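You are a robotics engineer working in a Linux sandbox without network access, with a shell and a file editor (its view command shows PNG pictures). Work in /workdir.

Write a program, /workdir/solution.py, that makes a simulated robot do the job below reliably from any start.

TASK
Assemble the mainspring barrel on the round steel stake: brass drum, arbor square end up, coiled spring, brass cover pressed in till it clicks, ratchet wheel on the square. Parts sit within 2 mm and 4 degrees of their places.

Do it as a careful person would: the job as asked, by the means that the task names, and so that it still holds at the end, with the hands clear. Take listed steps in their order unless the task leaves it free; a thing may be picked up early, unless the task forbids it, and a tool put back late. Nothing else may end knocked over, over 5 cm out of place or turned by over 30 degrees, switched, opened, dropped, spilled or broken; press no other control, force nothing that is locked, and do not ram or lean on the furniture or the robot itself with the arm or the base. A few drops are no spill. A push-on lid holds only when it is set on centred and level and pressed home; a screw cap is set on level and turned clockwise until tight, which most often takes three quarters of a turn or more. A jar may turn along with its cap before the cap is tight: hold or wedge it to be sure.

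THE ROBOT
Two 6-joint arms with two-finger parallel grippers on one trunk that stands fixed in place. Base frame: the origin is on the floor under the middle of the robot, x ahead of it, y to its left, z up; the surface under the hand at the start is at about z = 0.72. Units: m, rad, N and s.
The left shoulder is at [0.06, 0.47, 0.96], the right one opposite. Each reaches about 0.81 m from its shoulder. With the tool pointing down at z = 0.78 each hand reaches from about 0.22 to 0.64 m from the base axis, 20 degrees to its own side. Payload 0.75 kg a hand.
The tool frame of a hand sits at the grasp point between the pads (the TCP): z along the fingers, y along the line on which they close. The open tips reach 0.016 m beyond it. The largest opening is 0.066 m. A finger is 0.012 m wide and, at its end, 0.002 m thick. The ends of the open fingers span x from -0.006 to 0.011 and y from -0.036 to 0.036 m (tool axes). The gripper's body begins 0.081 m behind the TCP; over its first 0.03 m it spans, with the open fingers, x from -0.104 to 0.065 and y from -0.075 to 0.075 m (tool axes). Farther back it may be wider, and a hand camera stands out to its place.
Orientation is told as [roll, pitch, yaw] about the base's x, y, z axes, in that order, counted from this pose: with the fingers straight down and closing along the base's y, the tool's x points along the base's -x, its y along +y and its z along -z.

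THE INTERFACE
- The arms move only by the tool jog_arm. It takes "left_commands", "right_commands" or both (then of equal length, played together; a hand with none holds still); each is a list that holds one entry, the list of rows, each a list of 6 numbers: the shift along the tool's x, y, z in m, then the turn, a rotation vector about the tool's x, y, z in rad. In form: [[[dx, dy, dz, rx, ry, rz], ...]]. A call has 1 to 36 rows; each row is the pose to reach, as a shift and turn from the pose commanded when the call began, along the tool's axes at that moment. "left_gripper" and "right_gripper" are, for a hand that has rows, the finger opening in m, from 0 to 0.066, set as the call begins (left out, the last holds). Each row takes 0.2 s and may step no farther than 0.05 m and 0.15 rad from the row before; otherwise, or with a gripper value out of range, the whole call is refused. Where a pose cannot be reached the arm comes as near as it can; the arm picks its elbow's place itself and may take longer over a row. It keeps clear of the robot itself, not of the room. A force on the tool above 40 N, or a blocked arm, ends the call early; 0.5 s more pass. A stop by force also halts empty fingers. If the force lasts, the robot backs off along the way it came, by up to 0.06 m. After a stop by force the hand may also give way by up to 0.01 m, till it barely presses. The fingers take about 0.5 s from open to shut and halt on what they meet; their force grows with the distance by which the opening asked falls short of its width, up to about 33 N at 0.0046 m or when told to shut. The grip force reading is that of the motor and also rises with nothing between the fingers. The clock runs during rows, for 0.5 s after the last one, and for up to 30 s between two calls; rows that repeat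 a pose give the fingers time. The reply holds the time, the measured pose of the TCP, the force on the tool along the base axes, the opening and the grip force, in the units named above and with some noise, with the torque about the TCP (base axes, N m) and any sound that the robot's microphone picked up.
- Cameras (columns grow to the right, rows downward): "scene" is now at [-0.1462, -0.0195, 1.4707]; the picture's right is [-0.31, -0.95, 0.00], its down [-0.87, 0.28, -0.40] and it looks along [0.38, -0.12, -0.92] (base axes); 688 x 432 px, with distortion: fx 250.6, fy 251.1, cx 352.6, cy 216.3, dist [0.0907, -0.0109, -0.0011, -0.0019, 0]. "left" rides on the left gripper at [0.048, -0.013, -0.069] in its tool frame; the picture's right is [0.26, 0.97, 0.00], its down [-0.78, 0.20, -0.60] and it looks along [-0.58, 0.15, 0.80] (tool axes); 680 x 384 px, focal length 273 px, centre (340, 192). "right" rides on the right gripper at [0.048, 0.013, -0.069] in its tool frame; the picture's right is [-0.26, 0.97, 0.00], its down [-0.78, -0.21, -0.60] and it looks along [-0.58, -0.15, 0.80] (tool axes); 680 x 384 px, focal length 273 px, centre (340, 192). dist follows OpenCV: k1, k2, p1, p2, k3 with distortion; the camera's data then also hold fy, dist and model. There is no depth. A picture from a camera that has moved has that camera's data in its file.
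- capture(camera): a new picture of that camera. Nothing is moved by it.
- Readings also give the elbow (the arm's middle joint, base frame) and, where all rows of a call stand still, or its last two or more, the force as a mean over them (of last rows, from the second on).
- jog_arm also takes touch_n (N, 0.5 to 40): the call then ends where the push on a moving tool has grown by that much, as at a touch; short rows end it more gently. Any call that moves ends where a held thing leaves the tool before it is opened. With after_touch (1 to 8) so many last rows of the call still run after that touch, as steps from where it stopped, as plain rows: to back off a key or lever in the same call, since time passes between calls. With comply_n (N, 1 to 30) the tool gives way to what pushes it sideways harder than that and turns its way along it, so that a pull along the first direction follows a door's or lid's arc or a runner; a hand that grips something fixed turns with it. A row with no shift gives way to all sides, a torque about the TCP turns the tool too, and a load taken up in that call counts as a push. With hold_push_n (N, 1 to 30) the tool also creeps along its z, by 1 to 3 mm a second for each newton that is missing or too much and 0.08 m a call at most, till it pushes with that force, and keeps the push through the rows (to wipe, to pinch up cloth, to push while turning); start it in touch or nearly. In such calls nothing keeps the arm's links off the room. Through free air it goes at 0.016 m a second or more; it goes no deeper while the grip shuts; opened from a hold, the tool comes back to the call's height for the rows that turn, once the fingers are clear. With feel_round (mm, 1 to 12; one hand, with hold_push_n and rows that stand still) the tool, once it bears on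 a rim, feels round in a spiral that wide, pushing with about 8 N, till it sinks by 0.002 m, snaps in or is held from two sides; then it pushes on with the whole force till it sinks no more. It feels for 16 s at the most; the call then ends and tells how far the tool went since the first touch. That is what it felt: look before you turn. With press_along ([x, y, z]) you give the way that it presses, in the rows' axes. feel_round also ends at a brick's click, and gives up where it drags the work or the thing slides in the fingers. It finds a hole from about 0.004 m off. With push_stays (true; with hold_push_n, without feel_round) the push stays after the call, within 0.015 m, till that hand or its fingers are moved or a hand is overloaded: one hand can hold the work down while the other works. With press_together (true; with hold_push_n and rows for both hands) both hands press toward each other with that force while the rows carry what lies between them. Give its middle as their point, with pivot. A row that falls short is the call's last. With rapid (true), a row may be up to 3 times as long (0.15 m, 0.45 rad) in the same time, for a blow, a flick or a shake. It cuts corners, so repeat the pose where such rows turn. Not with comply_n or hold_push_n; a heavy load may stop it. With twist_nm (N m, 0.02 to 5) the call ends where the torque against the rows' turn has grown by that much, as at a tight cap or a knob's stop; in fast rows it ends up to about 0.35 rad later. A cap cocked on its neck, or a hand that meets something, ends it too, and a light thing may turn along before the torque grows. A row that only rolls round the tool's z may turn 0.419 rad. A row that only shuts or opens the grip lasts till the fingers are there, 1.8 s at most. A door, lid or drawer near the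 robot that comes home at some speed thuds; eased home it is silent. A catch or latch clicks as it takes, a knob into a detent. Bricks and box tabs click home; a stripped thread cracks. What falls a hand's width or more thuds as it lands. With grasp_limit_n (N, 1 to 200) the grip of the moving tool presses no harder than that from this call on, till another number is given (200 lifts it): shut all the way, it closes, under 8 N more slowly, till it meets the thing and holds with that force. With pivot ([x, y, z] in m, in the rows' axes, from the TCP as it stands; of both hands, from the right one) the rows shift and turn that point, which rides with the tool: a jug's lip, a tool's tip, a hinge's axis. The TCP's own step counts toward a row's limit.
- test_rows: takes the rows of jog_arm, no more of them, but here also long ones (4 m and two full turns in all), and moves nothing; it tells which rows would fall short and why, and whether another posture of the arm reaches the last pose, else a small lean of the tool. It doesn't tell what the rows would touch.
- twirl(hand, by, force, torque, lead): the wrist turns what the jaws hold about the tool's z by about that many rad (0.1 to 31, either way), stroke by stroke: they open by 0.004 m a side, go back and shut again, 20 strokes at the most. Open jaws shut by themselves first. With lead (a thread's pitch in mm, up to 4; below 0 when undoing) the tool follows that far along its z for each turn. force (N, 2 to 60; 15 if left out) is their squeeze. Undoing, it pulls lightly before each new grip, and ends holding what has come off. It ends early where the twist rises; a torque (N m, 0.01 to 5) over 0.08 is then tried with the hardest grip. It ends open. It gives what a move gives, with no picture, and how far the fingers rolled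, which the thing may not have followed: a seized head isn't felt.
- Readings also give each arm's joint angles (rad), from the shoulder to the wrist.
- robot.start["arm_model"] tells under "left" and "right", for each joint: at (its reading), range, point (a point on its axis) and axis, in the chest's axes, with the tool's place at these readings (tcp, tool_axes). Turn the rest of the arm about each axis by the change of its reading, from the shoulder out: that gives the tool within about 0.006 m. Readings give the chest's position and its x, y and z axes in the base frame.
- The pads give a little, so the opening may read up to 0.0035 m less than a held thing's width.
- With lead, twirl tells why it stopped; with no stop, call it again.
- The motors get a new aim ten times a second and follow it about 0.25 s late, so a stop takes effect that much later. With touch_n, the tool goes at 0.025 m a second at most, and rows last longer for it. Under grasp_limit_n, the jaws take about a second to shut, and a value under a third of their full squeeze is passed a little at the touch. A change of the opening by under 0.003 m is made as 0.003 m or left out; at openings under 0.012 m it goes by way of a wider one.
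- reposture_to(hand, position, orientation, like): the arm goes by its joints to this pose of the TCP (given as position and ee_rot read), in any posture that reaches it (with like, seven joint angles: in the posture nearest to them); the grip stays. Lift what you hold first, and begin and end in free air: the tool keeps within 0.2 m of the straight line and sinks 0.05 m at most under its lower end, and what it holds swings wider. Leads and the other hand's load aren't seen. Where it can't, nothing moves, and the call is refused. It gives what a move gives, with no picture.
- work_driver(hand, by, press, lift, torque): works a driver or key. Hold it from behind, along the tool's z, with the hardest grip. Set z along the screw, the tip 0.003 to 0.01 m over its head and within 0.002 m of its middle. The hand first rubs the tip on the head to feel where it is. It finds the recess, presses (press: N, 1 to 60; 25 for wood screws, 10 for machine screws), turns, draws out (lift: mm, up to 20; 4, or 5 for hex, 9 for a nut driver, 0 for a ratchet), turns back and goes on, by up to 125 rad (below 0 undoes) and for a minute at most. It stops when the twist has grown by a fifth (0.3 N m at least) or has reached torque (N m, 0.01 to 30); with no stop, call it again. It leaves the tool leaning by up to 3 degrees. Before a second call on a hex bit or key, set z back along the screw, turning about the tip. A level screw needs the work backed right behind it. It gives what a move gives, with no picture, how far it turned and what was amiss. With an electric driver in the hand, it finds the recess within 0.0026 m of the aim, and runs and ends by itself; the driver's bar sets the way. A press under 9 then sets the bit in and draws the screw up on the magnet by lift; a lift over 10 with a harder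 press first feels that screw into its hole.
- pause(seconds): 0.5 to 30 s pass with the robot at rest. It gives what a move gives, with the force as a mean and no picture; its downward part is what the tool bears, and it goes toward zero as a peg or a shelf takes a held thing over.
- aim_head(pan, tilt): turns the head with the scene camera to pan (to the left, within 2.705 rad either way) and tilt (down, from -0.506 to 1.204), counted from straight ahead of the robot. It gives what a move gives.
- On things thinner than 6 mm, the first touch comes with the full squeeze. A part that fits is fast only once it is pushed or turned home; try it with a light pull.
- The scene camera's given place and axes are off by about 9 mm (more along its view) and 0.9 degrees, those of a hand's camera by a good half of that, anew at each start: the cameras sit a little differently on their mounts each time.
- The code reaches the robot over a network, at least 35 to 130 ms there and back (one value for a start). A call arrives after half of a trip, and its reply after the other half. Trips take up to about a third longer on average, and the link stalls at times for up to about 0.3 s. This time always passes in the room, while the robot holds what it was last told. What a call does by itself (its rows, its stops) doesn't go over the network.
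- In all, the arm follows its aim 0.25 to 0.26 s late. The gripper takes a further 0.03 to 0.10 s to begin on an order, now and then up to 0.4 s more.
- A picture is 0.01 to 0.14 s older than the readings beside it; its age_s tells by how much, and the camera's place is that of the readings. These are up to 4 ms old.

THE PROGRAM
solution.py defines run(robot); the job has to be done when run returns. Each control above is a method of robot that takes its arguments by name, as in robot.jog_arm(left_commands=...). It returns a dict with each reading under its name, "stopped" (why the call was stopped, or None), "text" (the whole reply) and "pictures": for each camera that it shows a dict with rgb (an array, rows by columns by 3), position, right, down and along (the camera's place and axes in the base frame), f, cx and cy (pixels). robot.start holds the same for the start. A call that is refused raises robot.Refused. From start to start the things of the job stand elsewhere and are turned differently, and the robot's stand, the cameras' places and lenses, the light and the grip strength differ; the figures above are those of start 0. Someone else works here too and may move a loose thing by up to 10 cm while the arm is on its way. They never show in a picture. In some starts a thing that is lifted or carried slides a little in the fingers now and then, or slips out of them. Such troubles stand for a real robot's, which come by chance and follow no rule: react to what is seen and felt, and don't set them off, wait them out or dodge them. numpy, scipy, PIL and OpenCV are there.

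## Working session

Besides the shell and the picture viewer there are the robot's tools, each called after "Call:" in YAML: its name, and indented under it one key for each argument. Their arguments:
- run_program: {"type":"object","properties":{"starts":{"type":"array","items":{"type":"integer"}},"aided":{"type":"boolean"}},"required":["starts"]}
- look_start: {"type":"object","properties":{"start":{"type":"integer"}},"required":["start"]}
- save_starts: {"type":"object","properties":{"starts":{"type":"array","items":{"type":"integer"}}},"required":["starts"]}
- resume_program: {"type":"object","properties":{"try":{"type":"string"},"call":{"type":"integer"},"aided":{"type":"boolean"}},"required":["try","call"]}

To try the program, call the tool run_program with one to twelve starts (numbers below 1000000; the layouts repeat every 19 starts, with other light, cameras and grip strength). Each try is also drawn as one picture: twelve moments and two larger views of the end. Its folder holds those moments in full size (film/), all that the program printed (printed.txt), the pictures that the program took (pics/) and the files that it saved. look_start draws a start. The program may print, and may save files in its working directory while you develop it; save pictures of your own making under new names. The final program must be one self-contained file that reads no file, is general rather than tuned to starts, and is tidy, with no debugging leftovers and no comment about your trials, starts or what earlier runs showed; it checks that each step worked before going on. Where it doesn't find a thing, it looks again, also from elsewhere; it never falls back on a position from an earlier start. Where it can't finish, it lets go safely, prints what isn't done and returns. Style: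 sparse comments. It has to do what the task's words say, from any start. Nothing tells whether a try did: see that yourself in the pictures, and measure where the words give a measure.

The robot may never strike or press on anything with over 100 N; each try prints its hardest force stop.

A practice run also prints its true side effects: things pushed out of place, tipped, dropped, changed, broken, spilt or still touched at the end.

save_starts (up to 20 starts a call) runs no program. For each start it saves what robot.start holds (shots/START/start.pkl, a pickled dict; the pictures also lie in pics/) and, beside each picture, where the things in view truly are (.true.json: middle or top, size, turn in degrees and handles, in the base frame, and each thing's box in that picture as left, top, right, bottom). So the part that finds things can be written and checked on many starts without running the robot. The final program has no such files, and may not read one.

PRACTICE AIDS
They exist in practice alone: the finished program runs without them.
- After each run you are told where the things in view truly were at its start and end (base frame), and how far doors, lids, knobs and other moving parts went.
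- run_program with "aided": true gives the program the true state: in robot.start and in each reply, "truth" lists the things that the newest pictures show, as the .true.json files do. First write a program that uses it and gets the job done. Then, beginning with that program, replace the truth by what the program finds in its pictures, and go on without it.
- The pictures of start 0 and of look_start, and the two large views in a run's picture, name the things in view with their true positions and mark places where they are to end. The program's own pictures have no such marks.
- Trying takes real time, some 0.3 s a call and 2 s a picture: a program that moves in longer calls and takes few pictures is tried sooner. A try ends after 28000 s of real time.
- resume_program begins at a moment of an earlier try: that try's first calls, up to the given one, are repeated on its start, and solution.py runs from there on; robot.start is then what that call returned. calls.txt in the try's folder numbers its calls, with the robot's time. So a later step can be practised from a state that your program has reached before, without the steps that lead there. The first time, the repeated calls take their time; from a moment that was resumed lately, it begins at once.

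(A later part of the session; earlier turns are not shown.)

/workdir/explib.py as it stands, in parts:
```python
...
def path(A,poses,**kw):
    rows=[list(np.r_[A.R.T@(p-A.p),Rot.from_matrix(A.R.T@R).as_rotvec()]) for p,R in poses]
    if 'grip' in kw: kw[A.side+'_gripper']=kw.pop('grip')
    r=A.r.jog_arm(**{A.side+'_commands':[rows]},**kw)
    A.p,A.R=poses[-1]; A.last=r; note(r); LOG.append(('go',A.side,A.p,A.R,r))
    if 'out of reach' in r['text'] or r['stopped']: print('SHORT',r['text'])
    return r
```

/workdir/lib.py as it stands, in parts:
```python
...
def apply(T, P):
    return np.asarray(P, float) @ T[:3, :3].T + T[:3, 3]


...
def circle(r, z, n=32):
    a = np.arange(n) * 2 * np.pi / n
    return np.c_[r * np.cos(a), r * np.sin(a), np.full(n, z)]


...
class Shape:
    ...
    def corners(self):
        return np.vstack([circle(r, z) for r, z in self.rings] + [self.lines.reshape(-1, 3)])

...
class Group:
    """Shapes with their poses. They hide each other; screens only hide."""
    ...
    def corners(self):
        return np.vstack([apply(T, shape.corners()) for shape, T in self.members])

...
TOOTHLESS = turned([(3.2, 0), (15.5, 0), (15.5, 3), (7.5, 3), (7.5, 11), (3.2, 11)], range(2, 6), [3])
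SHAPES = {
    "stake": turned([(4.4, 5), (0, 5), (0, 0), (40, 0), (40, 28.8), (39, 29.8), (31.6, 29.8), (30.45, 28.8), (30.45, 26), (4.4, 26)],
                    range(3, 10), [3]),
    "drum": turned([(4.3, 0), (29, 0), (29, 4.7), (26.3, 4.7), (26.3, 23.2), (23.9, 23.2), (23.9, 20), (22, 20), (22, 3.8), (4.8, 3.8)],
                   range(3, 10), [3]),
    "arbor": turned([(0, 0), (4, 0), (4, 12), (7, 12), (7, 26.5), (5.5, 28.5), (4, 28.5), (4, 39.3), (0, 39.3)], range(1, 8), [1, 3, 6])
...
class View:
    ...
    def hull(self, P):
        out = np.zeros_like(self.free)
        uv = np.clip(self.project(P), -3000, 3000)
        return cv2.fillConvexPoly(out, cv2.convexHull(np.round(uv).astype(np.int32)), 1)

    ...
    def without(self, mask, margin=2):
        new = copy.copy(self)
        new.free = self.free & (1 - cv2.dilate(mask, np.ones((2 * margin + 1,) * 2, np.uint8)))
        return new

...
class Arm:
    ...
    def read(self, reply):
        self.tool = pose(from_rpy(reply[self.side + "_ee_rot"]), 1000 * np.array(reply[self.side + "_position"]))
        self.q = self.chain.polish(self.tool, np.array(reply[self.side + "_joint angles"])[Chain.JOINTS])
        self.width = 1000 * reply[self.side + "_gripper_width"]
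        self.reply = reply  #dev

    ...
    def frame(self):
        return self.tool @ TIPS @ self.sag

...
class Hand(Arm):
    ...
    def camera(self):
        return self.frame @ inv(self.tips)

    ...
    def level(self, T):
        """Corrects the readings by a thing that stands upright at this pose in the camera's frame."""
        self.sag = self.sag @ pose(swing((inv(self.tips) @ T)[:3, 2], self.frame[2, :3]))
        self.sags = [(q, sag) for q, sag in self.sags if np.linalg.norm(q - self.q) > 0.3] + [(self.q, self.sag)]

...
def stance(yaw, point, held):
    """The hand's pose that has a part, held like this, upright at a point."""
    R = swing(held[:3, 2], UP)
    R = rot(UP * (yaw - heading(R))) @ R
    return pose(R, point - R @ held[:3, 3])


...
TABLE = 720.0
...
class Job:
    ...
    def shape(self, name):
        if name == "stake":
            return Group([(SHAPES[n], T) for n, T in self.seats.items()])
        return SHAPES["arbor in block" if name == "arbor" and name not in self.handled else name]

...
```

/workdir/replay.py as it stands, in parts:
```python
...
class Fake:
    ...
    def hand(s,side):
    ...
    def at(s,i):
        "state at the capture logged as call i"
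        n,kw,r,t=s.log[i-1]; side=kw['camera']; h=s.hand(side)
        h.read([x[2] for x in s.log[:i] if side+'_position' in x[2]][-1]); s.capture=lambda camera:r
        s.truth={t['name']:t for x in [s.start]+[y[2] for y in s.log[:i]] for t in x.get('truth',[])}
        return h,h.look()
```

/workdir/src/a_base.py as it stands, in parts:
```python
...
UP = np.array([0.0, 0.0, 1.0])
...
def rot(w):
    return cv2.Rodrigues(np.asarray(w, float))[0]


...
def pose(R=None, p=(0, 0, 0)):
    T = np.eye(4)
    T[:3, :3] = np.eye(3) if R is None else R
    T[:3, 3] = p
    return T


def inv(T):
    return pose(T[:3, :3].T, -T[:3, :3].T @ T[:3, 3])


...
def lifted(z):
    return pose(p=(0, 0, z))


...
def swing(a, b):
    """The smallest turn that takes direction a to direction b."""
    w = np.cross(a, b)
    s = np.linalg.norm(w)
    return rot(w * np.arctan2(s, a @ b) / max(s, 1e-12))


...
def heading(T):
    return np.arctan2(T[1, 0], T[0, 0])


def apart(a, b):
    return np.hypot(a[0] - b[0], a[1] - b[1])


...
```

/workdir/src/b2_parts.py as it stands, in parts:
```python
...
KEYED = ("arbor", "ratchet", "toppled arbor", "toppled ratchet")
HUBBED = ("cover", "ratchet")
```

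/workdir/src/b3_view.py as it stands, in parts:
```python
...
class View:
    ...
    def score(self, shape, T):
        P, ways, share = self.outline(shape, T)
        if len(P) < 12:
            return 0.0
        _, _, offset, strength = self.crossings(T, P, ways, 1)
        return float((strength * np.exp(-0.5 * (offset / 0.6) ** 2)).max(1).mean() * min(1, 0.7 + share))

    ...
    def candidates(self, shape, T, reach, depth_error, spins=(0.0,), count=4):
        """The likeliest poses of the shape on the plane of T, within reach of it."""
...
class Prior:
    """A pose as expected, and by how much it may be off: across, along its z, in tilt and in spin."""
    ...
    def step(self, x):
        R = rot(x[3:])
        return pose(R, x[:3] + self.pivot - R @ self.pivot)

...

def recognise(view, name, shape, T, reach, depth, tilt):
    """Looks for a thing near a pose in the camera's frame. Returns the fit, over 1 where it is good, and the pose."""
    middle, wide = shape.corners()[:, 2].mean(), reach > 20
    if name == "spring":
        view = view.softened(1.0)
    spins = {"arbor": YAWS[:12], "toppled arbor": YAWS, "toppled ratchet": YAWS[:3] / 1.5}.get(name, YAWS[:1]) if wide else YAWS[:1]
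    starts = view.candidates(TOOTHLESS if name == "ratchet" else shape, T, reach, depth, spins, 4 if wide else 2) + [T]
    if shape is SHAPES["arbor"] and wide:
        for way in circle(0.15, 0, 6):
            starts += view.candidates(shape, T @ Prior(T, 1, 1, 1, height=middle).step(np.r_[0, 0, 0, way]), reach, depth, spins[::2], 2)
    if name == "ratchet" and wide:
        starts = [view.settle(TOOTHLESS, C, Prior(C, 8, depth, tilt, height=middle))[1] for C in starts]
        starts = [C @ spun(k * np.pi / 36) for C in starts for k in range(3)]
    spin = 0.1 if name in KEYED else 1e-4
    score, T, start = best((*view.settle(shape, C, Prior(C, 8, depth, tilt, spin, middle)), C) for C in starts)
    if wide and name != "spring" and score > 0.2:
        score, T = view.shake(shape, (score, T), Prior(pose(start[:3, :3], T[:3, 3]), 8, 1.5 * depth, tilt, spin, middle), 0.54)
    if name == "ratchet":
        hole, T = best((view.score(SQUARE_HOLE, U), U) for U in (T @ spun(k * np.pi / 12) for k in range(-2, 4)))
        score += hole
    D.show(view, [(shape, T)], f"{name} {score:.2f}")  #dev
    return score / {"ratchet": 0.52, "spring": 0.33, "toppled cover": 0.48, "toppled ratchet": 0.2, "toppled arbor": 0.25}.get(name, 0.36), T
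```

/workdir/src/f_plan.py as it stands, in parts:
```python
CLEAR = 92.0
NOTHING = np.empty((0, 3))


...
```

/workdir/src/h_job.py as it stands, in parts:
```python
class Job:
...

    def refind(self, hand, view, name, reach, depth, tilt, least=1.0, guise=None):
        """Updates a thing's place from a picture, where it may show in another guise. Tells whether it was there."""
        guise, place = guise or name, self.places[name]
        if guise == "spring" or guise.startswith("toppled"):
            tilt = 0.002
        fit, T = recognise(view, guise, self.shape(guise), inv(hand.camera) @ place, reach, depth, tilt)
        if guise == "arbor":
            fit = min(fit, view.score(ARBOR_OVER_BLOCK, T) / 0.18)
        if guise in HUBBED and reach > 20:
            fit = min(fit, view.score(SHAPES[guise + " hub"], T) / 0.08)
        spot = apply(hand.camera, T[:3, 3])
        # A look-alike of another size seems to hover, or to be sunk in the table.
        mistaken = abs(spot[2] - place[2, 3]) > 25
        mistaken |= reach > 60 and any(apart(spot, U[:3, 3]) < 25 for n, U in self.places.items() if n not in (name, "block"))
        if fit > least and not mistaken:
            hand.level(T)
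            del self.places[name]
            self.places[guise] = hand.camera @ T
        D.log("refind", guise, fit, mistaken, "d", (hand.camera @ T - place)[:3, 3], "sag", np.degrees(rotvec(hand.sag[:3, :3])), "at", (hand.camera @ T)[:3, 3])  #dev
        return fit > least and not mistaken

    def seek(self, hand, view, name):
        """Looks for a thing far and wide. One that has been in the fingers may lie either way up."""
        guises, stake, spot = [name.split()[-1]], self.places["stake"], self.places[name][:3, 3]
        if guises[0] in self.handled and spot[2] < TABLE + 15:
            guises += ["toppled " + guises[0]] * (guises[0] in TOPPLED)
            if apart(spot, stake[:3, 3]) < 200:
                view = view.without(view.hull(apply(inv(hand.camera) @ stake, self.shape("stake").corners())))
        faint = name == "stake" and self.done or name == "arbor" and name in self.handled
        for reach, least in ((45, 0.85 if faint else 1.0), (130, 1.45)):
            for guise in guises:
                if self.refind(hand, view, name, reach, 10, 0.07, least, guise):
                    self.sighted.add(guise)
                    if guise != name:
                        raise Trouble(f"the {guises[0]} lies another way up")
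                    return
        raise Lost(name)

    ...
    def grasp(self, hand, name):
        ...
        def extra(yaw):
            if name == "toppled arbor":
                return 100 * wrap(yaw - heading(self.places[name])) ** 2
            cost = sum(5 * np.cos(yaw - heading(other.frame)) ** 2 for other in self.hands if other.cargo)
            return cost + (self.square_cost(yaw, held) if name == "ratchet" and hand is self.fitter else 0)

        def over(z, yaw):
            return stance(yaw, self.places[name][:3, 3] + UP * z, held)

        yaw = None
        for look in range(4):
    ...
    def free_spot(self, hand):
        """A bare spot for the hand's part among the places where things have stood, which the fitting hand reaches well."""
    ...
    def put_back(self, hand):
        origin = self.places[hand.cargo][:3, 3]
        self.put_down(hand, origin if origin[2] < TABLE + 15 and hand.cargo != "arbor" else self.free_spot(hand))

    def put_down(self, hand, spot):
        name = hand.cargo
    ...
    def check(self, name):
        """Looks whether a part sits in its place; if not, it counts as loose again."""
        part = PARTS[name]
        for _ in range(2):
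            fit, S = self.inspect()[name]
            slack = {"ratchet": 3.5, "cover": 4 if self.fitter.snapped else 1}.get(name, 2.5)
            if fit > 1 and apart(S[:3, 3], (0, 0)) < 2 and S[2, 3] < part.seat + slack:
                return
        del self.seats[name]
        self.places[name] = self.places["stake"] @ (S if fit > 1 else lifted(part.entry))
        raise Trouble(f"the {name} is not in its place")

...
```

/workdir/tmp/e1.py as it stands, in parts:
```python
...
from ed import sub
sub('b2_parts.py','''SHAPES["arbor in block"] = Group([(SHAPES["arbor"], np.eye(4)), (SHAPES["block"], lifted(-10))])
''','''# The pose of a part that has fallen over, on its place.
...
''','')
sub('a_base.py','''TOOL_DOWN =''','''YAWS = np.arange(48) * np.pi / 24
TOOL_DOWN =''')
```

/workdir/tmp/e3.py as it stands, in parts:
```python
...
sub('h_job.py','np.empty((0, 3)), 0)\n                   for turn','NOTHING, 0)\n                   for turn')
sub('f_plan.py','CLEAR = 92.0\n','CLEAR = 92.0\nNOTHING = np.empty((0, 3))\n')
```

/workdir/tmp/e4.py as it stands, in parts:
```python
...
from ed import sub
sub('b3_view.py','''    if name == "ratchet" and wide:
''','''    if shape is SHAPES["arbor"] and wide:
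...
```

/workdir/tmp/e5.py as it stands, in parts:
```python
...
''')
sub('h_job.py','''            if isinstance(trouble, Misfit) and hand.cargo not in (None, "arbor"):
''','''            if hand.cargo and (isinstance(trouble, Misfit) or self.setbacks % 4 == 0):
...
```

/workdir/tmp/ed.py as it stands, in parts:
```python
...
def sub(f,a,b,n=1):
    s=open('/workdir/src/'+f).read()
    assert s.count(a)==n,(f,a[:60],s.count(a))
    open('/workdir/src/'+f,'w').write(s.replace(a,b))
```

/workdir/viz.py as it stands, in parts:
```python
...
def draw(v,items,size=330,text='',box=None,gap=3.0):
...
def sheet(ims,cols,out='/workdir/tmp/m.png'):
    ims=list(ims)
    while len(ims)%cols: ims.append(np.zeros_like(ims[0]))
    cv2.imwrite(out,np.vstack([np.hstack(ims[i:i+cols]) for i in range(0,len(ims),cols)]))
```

```bash
cd /workdir; cat lg.sh; cat crop.py; ls runs/034_start127; ls runs/034_start127/pics | tail -30; ./lg.sh 034_start127 "===== cover" 170 | cut -c1-200 | tail -120
```

```text
#!/bin/bash
# lg.sh run [from-pattern] : condensed log
grep -v "  trim \[\|  sink" /workdir/runs/$1/log.txt | sed -n "/${2:-.}/,\$p" | grep -v "^ *File\|^    \|Traceback\|^$" | cut -c1-${3:-170}
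import sys,pickle,cv2,numpy as np
# crop.py out scale run:call[:x0,y0,x1,y1] ...
ims=[];C={}
for a in sys.argv[3:]:
    p=a.split(':'); R=C.setdefault(p[0],None) or pickle.load(open(f'runs/{p[0]}/rec.pkl','rb')); C[p[0]]=R
    im=list(R['log'][int(p[1])-1][2]['pictures'].values())[0]['rgb'][...,::-1]
    x0,y0,x1,y1=map(int,p[2].split(',')) if len(p)>2 else (170,60,510,384)
    im=cv2.resize(im[y0:y1,x0:x1],None,fx=float(sys.argv[2]),fy=float(sys.argv[2]),interpolation=cv2.INTER_CUBIC).copy()
    cv2.putText(im,p[0][4:]+':'+p[1],(2,12),0,.4,(255,0,255)); ims.append(im)
n=int(sys.argv[1]); H=max(i.shape[0] for i in ims); W=max(i.shape[1] for i in ims)
ims=[np.pad(i,((0,H-i.shape[0]),(0,W-i.shape[1]),(0,0))) for i in ims]+[np.zeros((H,W,3),np.uint8)]*(-len(ims)%n)
cv2.imwrite('tmp/s.png',np.vstack([np.hstack(ims[i:i+n]) for i in range(0,len(ims),n)]))
calls.txt
ck_arbor_62.pkl
ck_cover_144.pkl
ck_drum_21.pkl
ck_spring_106.pkl
film
film.png
fits.png
log.txt
pics
printed.txt
rec.pkl
solution.py
278_left.json
278_left.png
300_left.json
300_left.png
303_left.json
303_left.png
305_left.json
305_left.png
317_left.json
317_left.png
321_left.json
321_left.png
330_left.json
330_left.png
333_scene.json
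333_scene.png
336_left.json
336_left.png
339_scene.json
339_scene.png
342_left.json
342_left.png
345_scene.json
345_scene.png
348_left.json
348_left.png
351_scene.json
351_scene.png
354_left.json
354_left.png
144 ===== cover
146 yaw right 5.63 cost 0.20 [0.6 1.1 0.9 0.4 1.3 1.1]
148 refind cover 1.68 False d [9.2 -0.0 7.2] sag [0.3 -2.4 0.2] at [470.4 -107.8 727.2]
149 yaw right 5.63 cost -0.59 [0.5 1.1 0.8 0.5 1.4 1.1]
151 refind cover 1.56 False d [2.0 -3.7 1.3] sag [-1.6 -4.3 -0.8] at [472.4 -111.5 728.5]
153 refind cover 1.59 False d [0.9 0.1 0.5] sag [-1.7 -4.9 -0.9] at [473.3 -111.4 729.0]
160 grasp miss [-0.6 -0.4 0.1]
162 gripped 14.40 [-2.3 2.0 5.9] 33.70
165 held cover 1.74 [-2.7 2.0 5.7] tilt [-24.7 1.0] spin 40.29 w 14.40
165 spot [340.0 -40.0 720.0]
166 yaw right 5.63 cost -0.92 [0.8 0.9 1.4 0.6 1.0 1.1]
176 opened -0.40
180 yaw left 3.27 cost 0.25 [1.2 1.0 1.0 -0.5 1.1 -1.5]
183 refind cover 1.95 False d [-9.7 11.1 -3.9] sag [0.5 -2.8 -2.6] at [331.3 -28.1 723.4]
191 yaw left 2.62 cost 1.29 [1.2 0.8 1.5 -0.6 0.5 -1.9]
193 refind cover 1.95 False d [-0.9 2.4 -3.0] sag [1.5 -3.8 -2.1] at [330.3 -25.7 720.4]
202 yaw left 2.49 cost 2.10 [1.2 0.8 1.5 -0.7 0.4 -2.0]
204 refind cover 1.97 False d [6.6 -3.6 -0.8] sag [1.7 -2.6 -2.0] at [337.0 -29.2 719.6]
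206 refind cover 1.86 False d [0.6 -0.5 0.6] sag [2.0 -0.3 -1.8] at [337.6 -29.8 720.2]
213 grasp miss [-1.5 -0.4 -0.1]
215 gripped 14.10 [3.0 -2.6 5.5] 33.00
218 held cover 1.73 [3.2 -2.3 5.6] tilt [-28.4 1.3] spin -139.36 w 14.10
219 yaw left 0.92 cost -0.67 [0.7 0.9 1.2 0.6 1.1 1.4]
220 TOLD ['stopped in row 14 (left hand): the held thing left the tool; the commanded pose is now the measured one']
220 TROUBLE Trouble('the left arm stopped short: stopped in row 14 (left hand): the held thing left the tool; the commanded pose is now the measured one')
221 opened 0.40
223 yaw left 3.67 cost 1.37 [1.1 1.1 0.9 -0.5 1.2 -1.2]
225 refind cover 2.00 False d [-11.7 -6.3 3.0] sag [-0.1 -1.8 -2.9] at [367.5 -5.9 723.0]
226 yaw left 3.67 cost -0.22 [1.2 1.1 0.9 -0.5 1.3 -1.2]
228 refind cover 2.04 False d [3.8 -2.1 -0.3] sag [1.2 -0.8 -2.2] at [371.2 -7.9 722.7]
230 refind cover 1.92 False d [-0.4 0.1 0.1] sag [0.7 -1.2 -2.5] at [370.8 -7.9 722.8]
235 grasp miss [-0.5 0.9 0.2]
237 gripped 14.40 [3.2 1.3 5.4] 33.40
240 held cover 2.00 [2.2 1.4 5.5] tilt [-26.6 0.9] spin 146.87 w 14.10
241 yaw left 0.92 cost -0.75 [0.7 0.9 1.1 0.5 1.2 1.4]
244 held cover 1.76 [1.7 0.9 8.2] tilt [-24.4 -0.5] spin 147.53 w 14.10
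244 TROUBLE Misfit('the cover has slid to the very tips of the fingers')
245 spot [370.8 -7.9 722.8]
246 yaw left 2.75 cost 1.87 [1.1 0.8 1.4 -0.5 0.6 -2.0]
259 opened 0.40
262 yaw left 2.75 cost 1.71 [1.1 0.9 1.4 -0.6 0.6 -2.0]
264 refind cover 2.00 False d [-5.7 3.4 1.1] sag [1.1 -2.6 -2.2] at [366.2 -4.8 721.5]
265 yaw left 2.75 cost 0.92 [1.1 0.8 1.5 -0.7 0.6 -1.9]
267 refind cover 1.99 False d [5.2 -3.2 -1.0] sag [1.4 -1.8 -2.1] at [371.3 -8.0 720.5]
269 refind cover 1.93 False d [0.3 -0.3 0.0] sag [1.8 -0.4 -1.9] at [371.7 -8.3 720.5]
275 grasp miss [-1.8 0.8 0.2]
277 gripped 14.10 [4.5 1.7 5.4] 33.00
280 held cover 1.72 [3.5 2.1 5.3] tilt [-26.9 1.7] spin 147.87 w 14.10
281 yaw left 0.92 cost 0.95 [0.7 0.9 1.1 0.5 1.1 1.4]
284 held cover 1.62 [3.2 1.7 7.8] tilt [-26.8 -0.9] spin 148.22 w 14.10
284 TROUBLE Misfit('the cover has slid to the very tips of the fingers')
285 spot [371.7 -8.3 720.5]
286 yaw left 3.67 cost 0.45 [1.2 1.1 0.8 -0.5 1.3 -1.2]
287 TOLD ['stopped in row 32 (left hand): the held thing left the tool; the commanded pose is now the measured one']
287 TROUBLE Trouble('the left arm stopped short: stopped in row 32 (left hand): the held thing left the tool; the commanded pose is now the measured one')
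288 opened 0.40
290 yaw left 3.67 cost 11.80 [1.1 1.1 0.9 -0.5 1.2 -1.3]
292 refind cover 0.55 False d [4.8 -5.7 19.4] sag [0.7 -1.2 -2.5] at [395.2 3.7 739.4]
292 refind toppled cover 0.68 True d [10.8 11.6 53.9] sag [0.7 -1.2 -2.5] at [401.2 21.0 773.9]
292 refind cover 0.55 False d [4.8 -5.7 19.4] sag [0.7 -1.2 -2.5] at [395.2 3.7 739.4]
292 refind toppled cover 0.35 True d [176.6 -71.2 -32.6] sag [0.7 -1.2 -2.5] at [567.0 -61.8 687.4]
292 TROUBLE Lost('the cover was not found')
295 survey cover [397.3 5.9 720.0] 0.04 (array([394.,   0., 740.]), 47, 37.0)
296 yaw left 3.67 cost 18.59 [1.1 1.1 0.8 -0.5 1.3 -1.3]
298 refind cover 0.61 False d [-2.6 -1.9 21.5] sag [0.7 -1.2 -2.5] at [394.7 4.0 741.5]
298 refind toppled cover 0.67 True d [6.5 14.9 58.7] sag [0.7 -1.2 -2.5] at [403.8 20.8 778.7]
298 refind cover 0.64 True d [-36.7 -165.5 -27.9] sag [0.7 -1.2 -2.5] at [360.6 -159.6 692.1]
298 refind toppled cover 0.37 False d [104.8 -37.5 21.5] sag [0.7 -1.2 -2.5] at [502.1 -31.6 741.5]
298 TROUBLE Lost('the cover was not found')
301 survey cover [397.3 3.9 720.0] 0.01 (array([394.,   0., 740.]), 47, 37.0)
302 yaw left 3.67 cost 13.10 [1.1 1.2 0.8 -0.5 1.3 -1.3]
304 refind cover 0.52 False d [-2.6 -0.1 20.6] sag [0.7 -1.2 -2.5] at [394.8 3.8 740.6]
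304 refind toppled cover 0.64 True d [5.6 15.2 54.2] sag [0.7 -1.2 -2.5] at [403.0 19.1 774.2]
304 refind cover 0.55 True d [-42.7 -168.0 -28.7] sag [0.7 -1.2 -2.5] at [354.6 -164.1 691.3]
304 refind toppled cover 0.55 True d [-40.3 -173.4 -47.0] sag [0.7 -1.2 -2.5] at [357.0 -169.5 673.0]
304 TROUBLE Lost('the cover was not found')
307 survey cover [433.2 -4.0 720.0] 0.01 (array([394.,   0., 740.]), 47, 37.0)
308 yaw left 3.40 cost 24.61 [1.1 1.1 0.8 -0.5 1.1 -1.6]
310 refind cover 0.69 True d [-51.1 2.3 -58.9] sag [0.5 -2.8 -2.6] at [382.1 -1.7 661.1]
310 refind toppled cover 0.76 True d [-50.9 2.5 -63.9] sag [0.5 -2.8 -2.6] at [382.4 -1.5 656.1]
310 refind cover 0.52 False d [-40.7 8.3 23.8] sag [0.5 -2.8 -2.6] at [392.6 4.3 743.8]
310 refind toppled cover 0.43 False d [72.2 -29.7 10.8] sag [0.5 -2.8 -2.6] at [505.4 -33.7 730.8]
310 TROUBLE Lost('the cover was not found')
313 survey cover [395.3 3.9 720.0] 0.01 (array([394.,   0., 740.]), 47, 37.0)
314 yaw left 3.67 cost 18.02 [1.1 1.1 0.8 -0.5 1.3 -1.3]
316 refind cover 0.48 False d [-0.3 0.2 19.7] sag [0.7 -1.2 -2.5] at [395.0 4.1 739.7]
316 refind toppled cover 0.66 True d [7.2 14.8 47.1] sag [0.7 -1.2 -2.5] at [402.6 18.7 767.1]
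316 refind cover 0.69 True d [-36.1 -167.4 -36.6] sag [0.7 -1.2 -2.5] at [359.2 -163.5 683.4]
316 refind toppled cover 0.41 False d [109.0 -36.8 12.7] sag [0.7 -1.2 -2.5] at [504.3 -32.9 732.7]
317 real 450.37
```

```bash
cd /workdir; cat > tmp/mm.py <<'E'
import sys,cv2,numpy as np
fs=sys.argv[1:]
ims=[cv2.resize(cv2.imread(f),None,fx=0.75,fy=0.75,interpolation=cv2.INTER_AREA)[:288,:510] for f in fs]
ims=[np.pad(i,((0,288-i.shape[0]),(0,510-i.shape[1]),(0,0))) for i in ims]
ims+= [np.zeros_like(ims[0])]*(len(ims)%2)
cv2.imwrite('tmp/s.png',np.vstack([np.hstack(ims[i:i+2]) for i in range(0,len(ims),2)]))
E
python3 tmp/mm.py runs/034_start127/pics/{330,336,348}_left.png runs/034_start127/pics/333_scene.png; ls runs/034_start127/film; python3 -c "
import cv2
im=cv2.imread('runs/034_start127/film.png'); print(im.shape)"
```

```text
00_0s.png
01_27s.png
02_54s.png
03_75s.png
04_100s.png
05_124s.png
06_163s.png
07_209s.png
08_266s.png
09_336s.png
10_410s.png
11_481s.png
(1000, 1280, 3)
```

View /workdir/tmp/s.png

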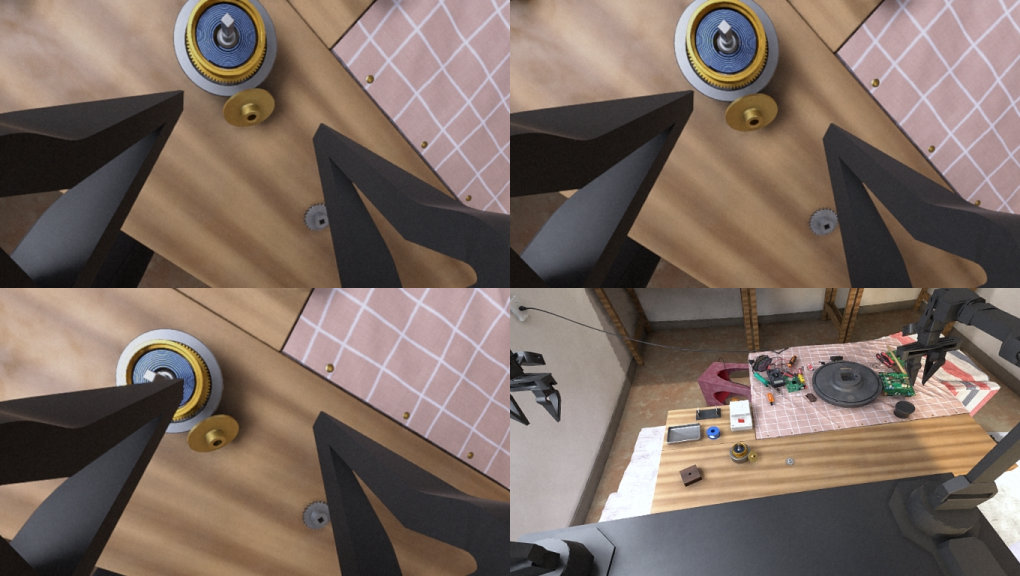

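```bash
cd /workdir; cat outs.py slides.py; for r in 021 022 023 025 027 034; do python3 outs.py $r; done 2>&1 | cut -c1-200 | tail -70
```

```text
import sys,glob,pickle,numpy as np
for f in sorted(sum([glob.glob(f'runs/{p}*/rec.pkl') for p in sys.argv[1:]],[])):
    txt=open(f.replace('rec.pkl','log.txt')).read()
    if 'left the tool' not in txt: continue
    L=pickle.load(open(f,'rb'))['log']
    for i,(n,kw,r,t) in enumerate(L):
        if 'left the tool' in str(r.get('stopped')):
            side='left' if 'left hand' in r['stopped'] else 'right'
            j=max(k for k in range(i) if L[k][1].get(side+'_gripper')==0)
            g=L[j][2]
            print(f.split('/')[1],i+1,side,'w',g[side+'_gripper_width'],'dt',round(r['time_s']-g['time_s'],2),'d',(1000*(np.array(r[side+'_position'])-g[side+'_position'])).round(),r['stopped'][:18],'w now',r[side+'_gripper_width'],[l for l in r['text'].split('\n') if 'heard' in l])
import sys,re,glob
for f in sorted(sum([glob.glob(f'runs/{p}*/log.txt') for p in sys.argv[1:]],[])):
    out=[]; z=None
    for l in open(f):
        w=l.split()
        if len(w)>2 and w[1]=='gripped' and '[' in l: z=float(re.search(r'([-0-9.]+)\]',l).group(1)); c=int(w[0])
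        elif len(w)>2 and w[1]=='held':
            z2=float(re.search(r'([-0-9.]+)\]',l).group(1))
            if z and abs(z2-z)>1.4: out.append(f'{w[2]} +{int(w[0])-c} {z}->{z2}')
            z=z2
        elif 'TOLD' in l and 'left the tool' in l: out.append(f'OUT +{int(w[0])-c}')
    print(f.split('/')[1],out)
021_start44 216 right w 0.014 dt 5.0 d [-0. -2. 88.] stopped in row 9 ( w now 0.0 []
021_start53 178 left w 0.0148 dt 4.6 d [-2.  2. 89.] stopped in row 8 ( w now 0.0 []
021_start53 258 left w 0.0135 dt 7.0 d [ 44. -29.  97.] stopped in row 9 ( w now 0.0 ['heard: thud']
022_start59 206 right w 0.014 dt 9.2 d [-105.  102.   96.] stopped in row 10  w now 0.0 ['heard: thud']
023_start73 173 left w 0.015 dt 4.2 d [-0.  0. 72.] stopped in row 6 ( w now 0.0 []
023_start75 208 right w 0.0149 dt 4.1 d [-1. -1. 67.] stopped in row 6 ( w now 0.0 []
023_start75 234 right w 0.014 dt 9.3 d [-33. 114.  23.] stopped in row 7 ( w now 0.0 []
025_start69 125 right w 0.0403 dt 12.3 d [ -4. 278.  55.] stopped in row 4 ( w now 0.0 ['heard: thud']
025_start79 286 left w 0.0139 dt 43.4 d [-4.  3. 99.] stopped in row 16  w now 0.0 []
027_start79 210 left w 0.0139 dt 7.5 d [ 78. -19.  91.] stopped in row 8 ( w now 0.0 []
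027_start90 243 left w 0.0134 dt 4.8 d [ 1.  0. 93.] stopped in row 9 ( w now 0.0 []
027_start92 35 left w 0.0522 dt 4.2 d [-2. -2. 63.] stopped in row 6 ( w now 0.0 []
027_start92 137 left w 0.04 dt 4.2 d [ 1. -2. 60.] stopped in row 5 ( w now 0.0 []
027_start97 273 left w 0.014 dt 4.1 d [-2. -0. 65.] stopped in row 5 ( w now 0.0 []
027_start97 298 left w 0.014 dt 7.6 d [ 89. 110. 108.] stopped in row 8 ( w now 0.0 []
027_start97 376 left w 0.0137 dt 4.3 d [-0. -4. 78.] stopped in row 7 ( w now 0.0 []
034_start127 220 left w 0.0141 dt 8.2 d [ 45.  32. 106.] stopped in row 14  w now 0.0 []
034_start127 287 left w 0.0141 dt 24.8 d [ 21.  16. 110.] stopped in row 32  w now 0.0 []
034_start98 173 right w 0.0151 dt 2.2 d [-1.  1. 15.] stopped in row 6 ( w now 0.0 []
034_start98 232 left w 0.0145 dt 4.1 d [-6.  3. 59.] stopped in row 6 ( w now 0.0 []
```

```bash
cd /workdir; python3 slides.py 021 022 023 025 027 034 | grep -v "\[\]" | cut -c1-260
```

```text
021_start38 ['spring +10 8.9->7.3']
021_start44 ['spring +3 9.4->10.8', 'OUT +2', 'cover +3 5.9->10.0']
021_start46 ['arbor +6 23.6->36.2', 'arbor +9 36.2->24.9']
021_start51 ['cover +3 7.7->5.7']
021_start53 ['OUT +2', 'ratchet +3 5.3->8.3', 'OUT +5']
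021_start55 ['drum +6 14.2->19.1']
021_start56 ['spring +8 10.6->8.5']
022_start58 ['spring +3 10.1->13.0']
022_start59 ['cover +3 5.4->10.6', 'OUT +6', 'ratchet +3 5.7->8.3']
022_start61 ['spring +3 10.7->13.4']
022_start62 ['cover +8 5.5->7.1']
022_start64 ['spring +3 8.9->7.2', 'spring +10 7.2->5.5']
022_start67 ['spring +3 10.2->12.8']
023_start69 ['drum +6 11.2->16.5']
023_start70 ['spring +10 10.3->7.8']
023_start71 ['spring +8 10.6->9.1']
023_start73 ['spring +3 8.7->10.1', 'OUT +2']
023_start75 ['arbor +6 24.4->27.1', 'arbor +9 27.1->28.6', 'spring +3 10.6->12.0', 'spring +8 9.6->8.2', 'spring +11 8.2->9.8', 'OUT +2', 'OUT +6']
025_start69 ['OUT +6', 'spring +3 10.7->12.2']
025_start70 ['spring +10 10.8->7.9']
025_start74 ['ratchet +3 4.6->6.4']
025_start79 ['cover +18 5.6->8.8', 'cover +12 6.1->7.7', 'cover +23 7.7->11.2', 'OUT +25']
027_start79 ['OUT +5']
027_start85 ['arbor +3 24.5->26.2', 'spring +8 11.4->9.9']
027_start88 ['spring +3 10.4->11.8']
027_start90 ['OUT +2']
027_start92 ['OUT +2', 'drum +6 11.7->14.6', 'OUT +2']
027_start93 ['drum +6 11.8->16.9', 'drum +9 16.9->20.4']
027_start95 ['spring +7 10.3->13.0']
027_start96 ['arbor +3 23.8->28.1', 'arbor +6 28.1->25.3', 'arbor +13 25.0->28.1', 'arbor +17 28.1->30.3', 'arbor +20 30.3->24.3', 'arbor +24 24.3->28.8', 'arbor +27 28.8->24.3', 'arbor +31 24.3->30.0']
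027_start97 ['arbor +3 23.9->30.1', 'arbor +6 30.1->33.1', 'arbor +9 33.1->35.0', 'spring +3 9.9->11.5', 'OUT +2', 'OUT +5', 'OUT +2']
034_start120 ['ratchet +3 6.0->11.1', 'ratchet +3 6.0->10.0']
034_start124 ['arbor +6 22.9->24.8', 'spring +10 9.3->7.9']
034_start126 ['cover +3 8.2->6.7']
034_start127 ['arbor +6 24.1->26.2', 'spring +3 10.6->12.5', 'OUT +5', 'cover +7 5.5->8.2', 'cover +7 5.3->7.8', 'OUT +10']
034_start129 ['spring +3 14.1->12.0']
034_start98 ['OUT +1', 'OUT +2']
034_start99 ['spring +3 10.2->12.0']
```

```bash
cd /workdir; cat replay.py; cat tmp/sol_res.py; cat tmp/res_cfg.py; cat devlog.py; cat tmp/ed.py; cp -r src tmp/src_034
```

```text
import pickle,numpy as np,re
from lib import *
import devlog as D
from viz import draw,sheet
class Fake:
    def __init__(s,run):
        s.R=pickle.load(open(f'/workdir/runs/{run}/rec.pkl','rb')); s.start=s.R['start']; s.log=s.R['log']; s.hands={}
    def hand(s,side):
        if side not in s.hands:
            h=Hand(s,side); shots=[(View(s.start['pictures'][side]),h.width)]
            for n,kw,r,t in s.log:
                if n=='capture' and kw['camera']==side and len(shots)<3:
                    h.read(r) if side+'_position' in r else None
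                    shots.append((View(r['pictures'][side]),w))
                if side+'_gripper_width' in r: w=1000*r[side+'_gripper_width']
            h.calibrate(shots); s.hands[side]=h
        return s.hands[side]
    def at(s,i):
        "state at the capture logged as call i"
        n,kw,r,t=s.log[i-1]; side=kw['camera']; h=s.hand(side)
        h.read([x[2] for x in s.log[:i] if side+'_position' in x[2]][-1]); s.capture=lambda camera:r
        s.truth={t['name']:t for x in [s.start]+[y[2] for y in s.log[:i]] for t in x.get('truth',[])}
        return h,h.look()
import sys; sys.path.insert(0,'/workdir')
import numpy as np, lib, devlog
from lib import *
def go(robot):
    cfg={}; exec(open('/workdir/tmp/res_cfg.py').read(),cfg)
    job=devlog.restore(robot,cfg['RUN'],cfg['PART'])
    job.handled=set(job.done); job.doubted={n:[] for n in LOOKS}
    for h in job.hands:
        h.aim,h.astray=h.q,True
        if not h.sags: h.sags=[(h.q,h.sag)]
    cfg['prep'](job)
    for h in job.hands: h.resync()
    try:
        for name in ORDER[ORDER.index(cfg['PART']):ORDER.index(cfg.get('LAST',cfg['PART']))+1]:
            devlog.log('=====',name); job.persist(job.fit,name); job.done.append(name)
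        job.fitter.park(); print('done')
    except Trouble as t:
        print('gave up',t); job.give_up()
def run(robot): devlog.wrap_run(robot,go)
from lib import *
RUN,PART='027_start96','arbor'
def prep(job):
    job.handled.add('arbor'); job.places['block']=pose(rot([0,0,np.radians(-87)]),(456.7,238,720.7)); job.places['arbor']=job.places['block']@lifted(10)
    h=job.fitter; h.cargo='arbor'; h.held=inv(pose(rot([0,0.45,0]),(-2.3,0,23.8)))@spun(1.1); job.footprints+=[np.array([456.7,238])]
import numpy as np, time
np.set_printoptions(precision=2,suppress=True,linewidth=200)
F=None; IMS=[]; ROBOT=None; MOVES=[]
def fmt(x):
    if isinstance(x,(float,np.floating)): return f'{x:.2f}'
    if isinstance(x,np.ndarray): return '['+' '.join(f'{v:.1f}' for v in x.ravel())+']'
    return str(x)
def log(*a):
    if F: F.write(f'{len(ROBOT.log):3d} '+' '.join(map(fmt,a))+'\n'); F.flush()
def show(view,items,text):
    if F:
        from viz import draw
        try: IMS.append(draw(view,items,220,f'{len(ROBOT.log)} {text}'))
        except Exception as e: pass
def extra(r): return [l for l in r['text'].split('\n') if l and not l.startswith(('time_s','left_','right_','chest','head','left joints','right joints'))]
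def truth(n):
    from dev import NAMES
    t=ROBOT.truth.get(NAMES[n]) if ROBOT else None
    return t and (np.array(t['centre'])*1000,t['tilt'],t['yaw'])
from dev import NAMES
def wrap_run(robot,go):
    global F,ROBOT
    from dev import Rec
    from viz import sheet
    import traceback
    ROBOT=Rec(robot); F=open('log.txt','w'); t=time.time()
    try: go(ROBOT)
    except Exception as e:
        log('EXC',traceback.format_exc()); print('EXC',repr(e))
    finally:
        ROBOT.save(MOVES)
        if IMS: sheet(IMS,8,'fits.png')
        log('real',time.time()-t)

import pickle
def checkpoint(job,name):
    if not F: return
    rs=[job,*job.hands]; r=job.robot; reps=[h.reply for h in job.hands]
    for o in rs: o.robot=None
    for h in job.hands: h.reply=None
    pickle.dump(job,open(f'ck_{name}_{len(ROBOT.log)}.pkl','wb'))
    for o in rs: o.robot=r
    for h,x in zip(job.hands,reps): h.reply=x
def restore(robot,run,name):
    import glob
    job=pickle.load(open(glob.glob(f'/workdir/runs/{run}/ck_{name}_*.pkl')[0],'rb'))
    for o in [job,*job.hands]: o.robot=robot
    r=robot.pause(seconds=0.5)
    for h in job.hands: h.read(r)
    return job
import sys
def sub(f,a,b,n=1):
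    s=open('/workdir/src/'+f).read()
    assert s.count(a)==n,(f,a[:60],s.count(a))
    open('/workdir/src/'+f,'w').write(s.replace(a,b))
```

```bash
cd /workdir; python3 - <<'E'
import sys; sys.path.insert(0,'tmp')
from ed import sub
sub('b3_view.py','''def recognise(view, name, shape, T, reach, depth, tilt):
    """Looks for a thing near a pose in the camera's frame. Returns the fit, over 1 where it is good, and the pose."""
''','''def recognise(view, name, shape, T, reach, depth, tilt, leans=NOTHING):
    """Looks for a thing near a pose in the camera's frame, also tipped by the leans. Returns the fit, over 1 if good, and the pose."""
''')
sub('b3_view.py','''    starts = view.candidates(TOOTHLESS if name == "ratchet" else shape, T, reach, depth, spins, 4 if wide else 2) + [T]
    if shape is SHAPES["arbor"] and wide:
        for way in circle(0.15, 0, 6):
            starts += view.candidates(shape, T @ Prior(T, 1, 1, 1, height=middle).step(np.r_[0, 0, 0, way]), reach, depth, spins[::2], 2)
''','''    plain = TOOTHLESS if name == "ratchet" else shape
    starts = view.candidates(plain, T, reach, depth, spins, 4 if wide else 2) + [T]
    for way in circle(0.15, 0, 6) if shape is SHAPES["arbor"] and wide else leans:
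        starts += view.candidates(plain, T @ lifted(middle) @ pose(rot(way)) @ lifted(-middle), reach, depth, spins[::2], 2)
    if len(leans):
        starts = [view.fit(plain, C, Prior(C, 8, depth, tilt, height=middle)) for C in starts]
        starts = sorted(starts, key=lambda C: -view.score(plain, C))[:5]
''')
sub('f_plan.py','NOTHING = np.empty((0, 3))\n','')
sub('a_base.py','YAWS =','NOTHING = np.empty((0, 3))\nYAWS =')
E
python3 build.py; cat > tmp/t_lean.py <<'E'
import sys,time; sys.path.insert(0,'/workdir')
from replay import *
F=Fake('034_start127')
LEANS=np.vstack([circle(0.35,0,8),circle(0.7,0,14)])
ims=[]
for c,p in ((292,(390,9)),(298,(397,6)),(304,(397,4)),(310,(433,-4)),(316,(395,4))):
    h,v=F.at(c); h.sag=pose(rot(np.radians([0.7,-1.2,-2.5])))
    stake=pose(p=(421,52,721))
    for g in ('cover','toppled cover'):
        t=time.time()
        fit,T=recognise(v,g,SHAPES[g],inv(h.camera)@pose(p=(*p,735)),45,20,0.1,LEANS)
        W=h.camera@T
        print(c,g,round(fit,2),W[:3,3].round(1),np.degrees(np.arccos(W[2,2])).round(),np.degrees(np.arctan2(W[1,2],W[0,2])).round(),'hub',round(v.score(SHAPES['cover hub'],T)/.08,2),round(time.time()-t,1))
        ims.append(draw(v,[(SHAPES[g],T)],200,f'{c} {g} {fit:.2f}'))
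sheet(ims,5,'tmp/s.png')
E
python3 tmp/t_lean.py
```

```text
292 cover 1.6 [425.4  56.8 748.8] 12.0 -127.0 hub 6.83 2.5
292 toppled cover 1.66 [424.4  56.6 744.5] 2.0 -17.0 hub 2.72 2.4
298 cover 1.76 [423.7  56.8 753.1] 2.0 -1.0 hub 3.43 2.5
298 toppled cover 1.63 [423.5  56.7 745.1] 1.0 17.0 hub 2.55 2.4
304 cover 1.74 [423.7  57.  753.2] 2.0 -7.0 hub 3.02 2.4
304 toppled cover 1.66 [423.5  56.9 745.1] 1.0 6.0 hub 2.54 2.3
310 cover 1.78 [421.6  61.7 742.7] 15.0 -53.0 hub 5.41 2.5
310 toppled cover 1.69 [419.5  60.6 737.4] 7.0 -55.0 hub 1.68 2.3
316 cover 1.5 [396.9   7.2 738. ] 47.0 -122.0 hub 2.94 2.8
316 toppled cover 1.64 [423.7  57.  745.1] 1.0 17.0 hub 2.33 2.4
```

View /workdir/tmp/s.png

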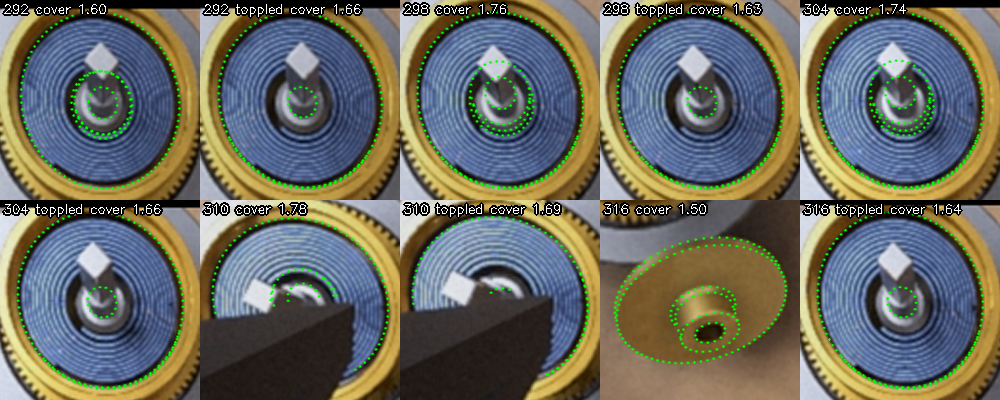

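```bash
cd /workdir; python3 - <<'E'
s=open('tmp/t_lean.py').read()
s=s.replace("    for g in","    v=v.without(v.hull(apply(inv(h.camera)@stake,Group([(SHAPES[n],lifted(z)) for n,z in (('stake',0),('drum',26),('arbor',17.7))]).corners())))\n    for g in")
open('tmp/t_lean.py','w').write(s)
E
python3 tmp/t_lean.py
```

```text
292 cover 1.54 [397.1   7.1 737.4] 47.0 -123.0 hub 3.9 2.4
292 toppled cover 1.32 [400.3  12.1 731.8] 47.0 -123.0 hub 0.31 2.3
298 cover 1.54 [396.8   7.2 737.8] 47.0 -123.0 hub 4.55 2.6
298 toppled cover 1.35 [400.1  12.1 732.6] 47.0 -123.0 hub 0.46 2.3
304 cover 1.53 [396.7   7.  738. ] 47.0 -123.0 hub 2.84 2.6
304 toppled cover 1.35 [399.9  12.  732.4] 47.0 -123.0 hub 0.1 2.4
310 cover 1.6 [396.3   7.8 737.4] 47.0 -122.0 hub 5.24 2.4
310 toppled cover 1.34 [399.5  12.8 732. ] 47.0 -122.0 hub 1.42 2.3
316 cover 1.52 [396.9   7.2 737.8] 47.0 -122.0 hub 2.86 2.5
316 toppled cover 1.35 [400.1  12.2 732.1] 47.0 -123.0 hub 0.15 2.4
```

View /workdir/tmp/s.png

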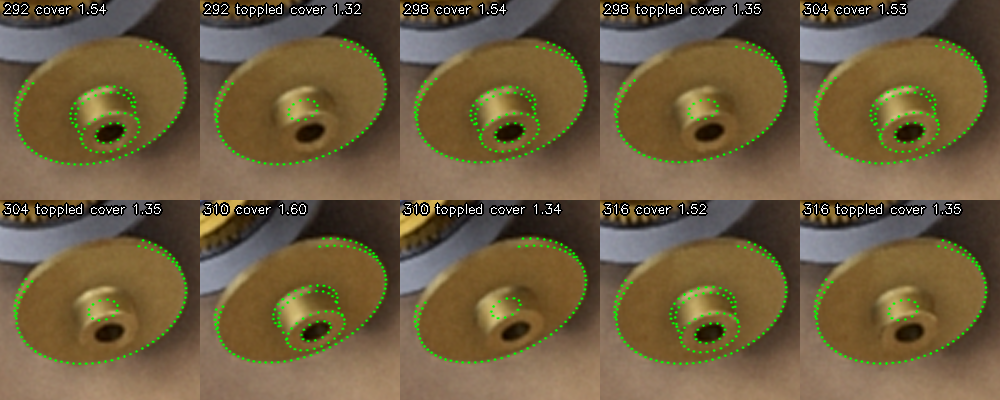

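```bash
cd /workdir; python3 - <<'E'
import sys; sys.path.insert(0,'tmp')
from ed import sub
sub('b2_parts.py','HUBBED = ("cover", "ratchet")\n','HUBBED = ("cover", "ratchet")\nLEANS = np.vstack([circle(0.35, 0, 8), circle(0.7, 0, 14)])\n')
sub('h_job.py','''    def refind(self, hand, view, name, reach, depth, tilt, least=1.0, guise=None):
        """Updates a thing's place from a picture, where it may show in another guise. Tells whether it was there."""
        guise, place = guise or name, self.places[name]
        if guise == "spring" or guise.startswith("toppled"):
            tilt = 0.002
        fit, T = recognise(view, guise, self.shape(guise), inv(hand.camera) @ place, reach, depth, tilt)
''','''    def refind(self, hand, view, name, reach, depth, tilt, least=1.0, guise=None, leans=NOTHING):
        """Updates a thing's place from a picture, where it may show in another guise. Tells whether it was there."""
        guise, place = guise or name, self.places[name]
        if len(leans):
            place = pose(p=place[:3, 3] + 10 * UP)
        elif guise == "spring" or guise.startswith("toppled"):
            tilt = 0.002
        fit, T = recognise(view, guise, self.shape(guise), inv(hand.camera) @ place, reach, depth, tilt, leans)
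''')
sub('h_job.py','''            hand.level(T)
            del self''','''            if upright(hand.camera @ T):
                hand.level(T)
            del self''')
sub('a_base.py','''def apart(a, b):''','''def upright(T):
    return T[2, 2] > np.cos(0.25)


def apart(a, b):''')
sub('h_job.py','''        """Looks for a thing far and wide. One that has been in the fingers may lie either way up."""''',
'''        """Looks for a thing far and wide. One that has been in the fingers may lie either way up, or lean on something."""''')
sub('h_job.py','''        for reach, least in ((45, 0.85 if faint else 1.0), (130, 1.45)):
            for guise in guises:
                if self.refind(hand, view, name, reach, 10, 0.07, least, guise):
''','''        searches = [(45, 10, 0.85 if faint else 1.0, NOTHING), (130, 10, 1.45, NOTHING)]
        searches += [(45, 20, 1.2, LEANS)] * (guises[0] in self.handled - {"arbor"})
        for reach, depth, least, leans in searches:
            for guise in guises:
                if self.refind(hand, view, name, reach, depth, 0.07, least, guise, leans):
''')
sub('h_job.py','''            return stance(yaw, self.places[name][:3, 3] + UP * z, held)

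''','''            place = self.places[name]
            return pose(swing(UP, place[:3, 2]), place[:3, 3] + UP * min(z, 10)) @ stance(yaw, UP * max(z - 10, 0) / place[2, 2], held)

''')
sub('h_job.py','''            cost = sum(5 * np.cos(yaw - heading(other.frame)) ** 2 for other in self.hands if other.cargo)
''','''            cost = 20 * over(0, yaw)[2, 1] ** 2 + sum(5 * np.cos(yaw - heading(other.frame)) ** 2 for other in self.hands if other.cargo)
''')
sub('h_job.py','''        origin = self.places[hand.cargo][:3, 3]
        self.put_down(hand, origin if origin[2] < TABLE + 15 and hand.cargo != "arbor" else self.free_spot(hand))
''','''        origin = self.places[hand.cargo]
        bare = upright(origin) and origin[2, 3] < TABLE + 15 and hand.cargo != "arbor"
        self.put_down(hand, origin[:3, 3] if bare else self.free_spot(hand))
''')
sub('h_job.py','(S if fit > 1 else lifted(part.entry))','(S if fit > 1 else lifted((part.entry + part.seat) / 2))')
E
python3 build.py; grep -n "^ *2[89][0-9] \|^28[0-9]" runs/034_start127/calls.txt | head -0; sed -n 322,334p runs/034_start127/calls.txt | cut -c1-150; grep -n "call\|log" dev.py | head -30
```

```text
3:    """records every call"""
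5:        s._r=robot; s.start=robot.start; s.Refused=robot.Refused; s.log=[]; s.truth={}; s.tag=None; s._note(robot.start)
11:            r=f(**kw); s._note(r); s.log.append((n,kw,r,s.tag)); return r
14:        pickle.dump(dict(start=s.start,log=s.log,extra=extra),open('rec.pkl','wb'))
```

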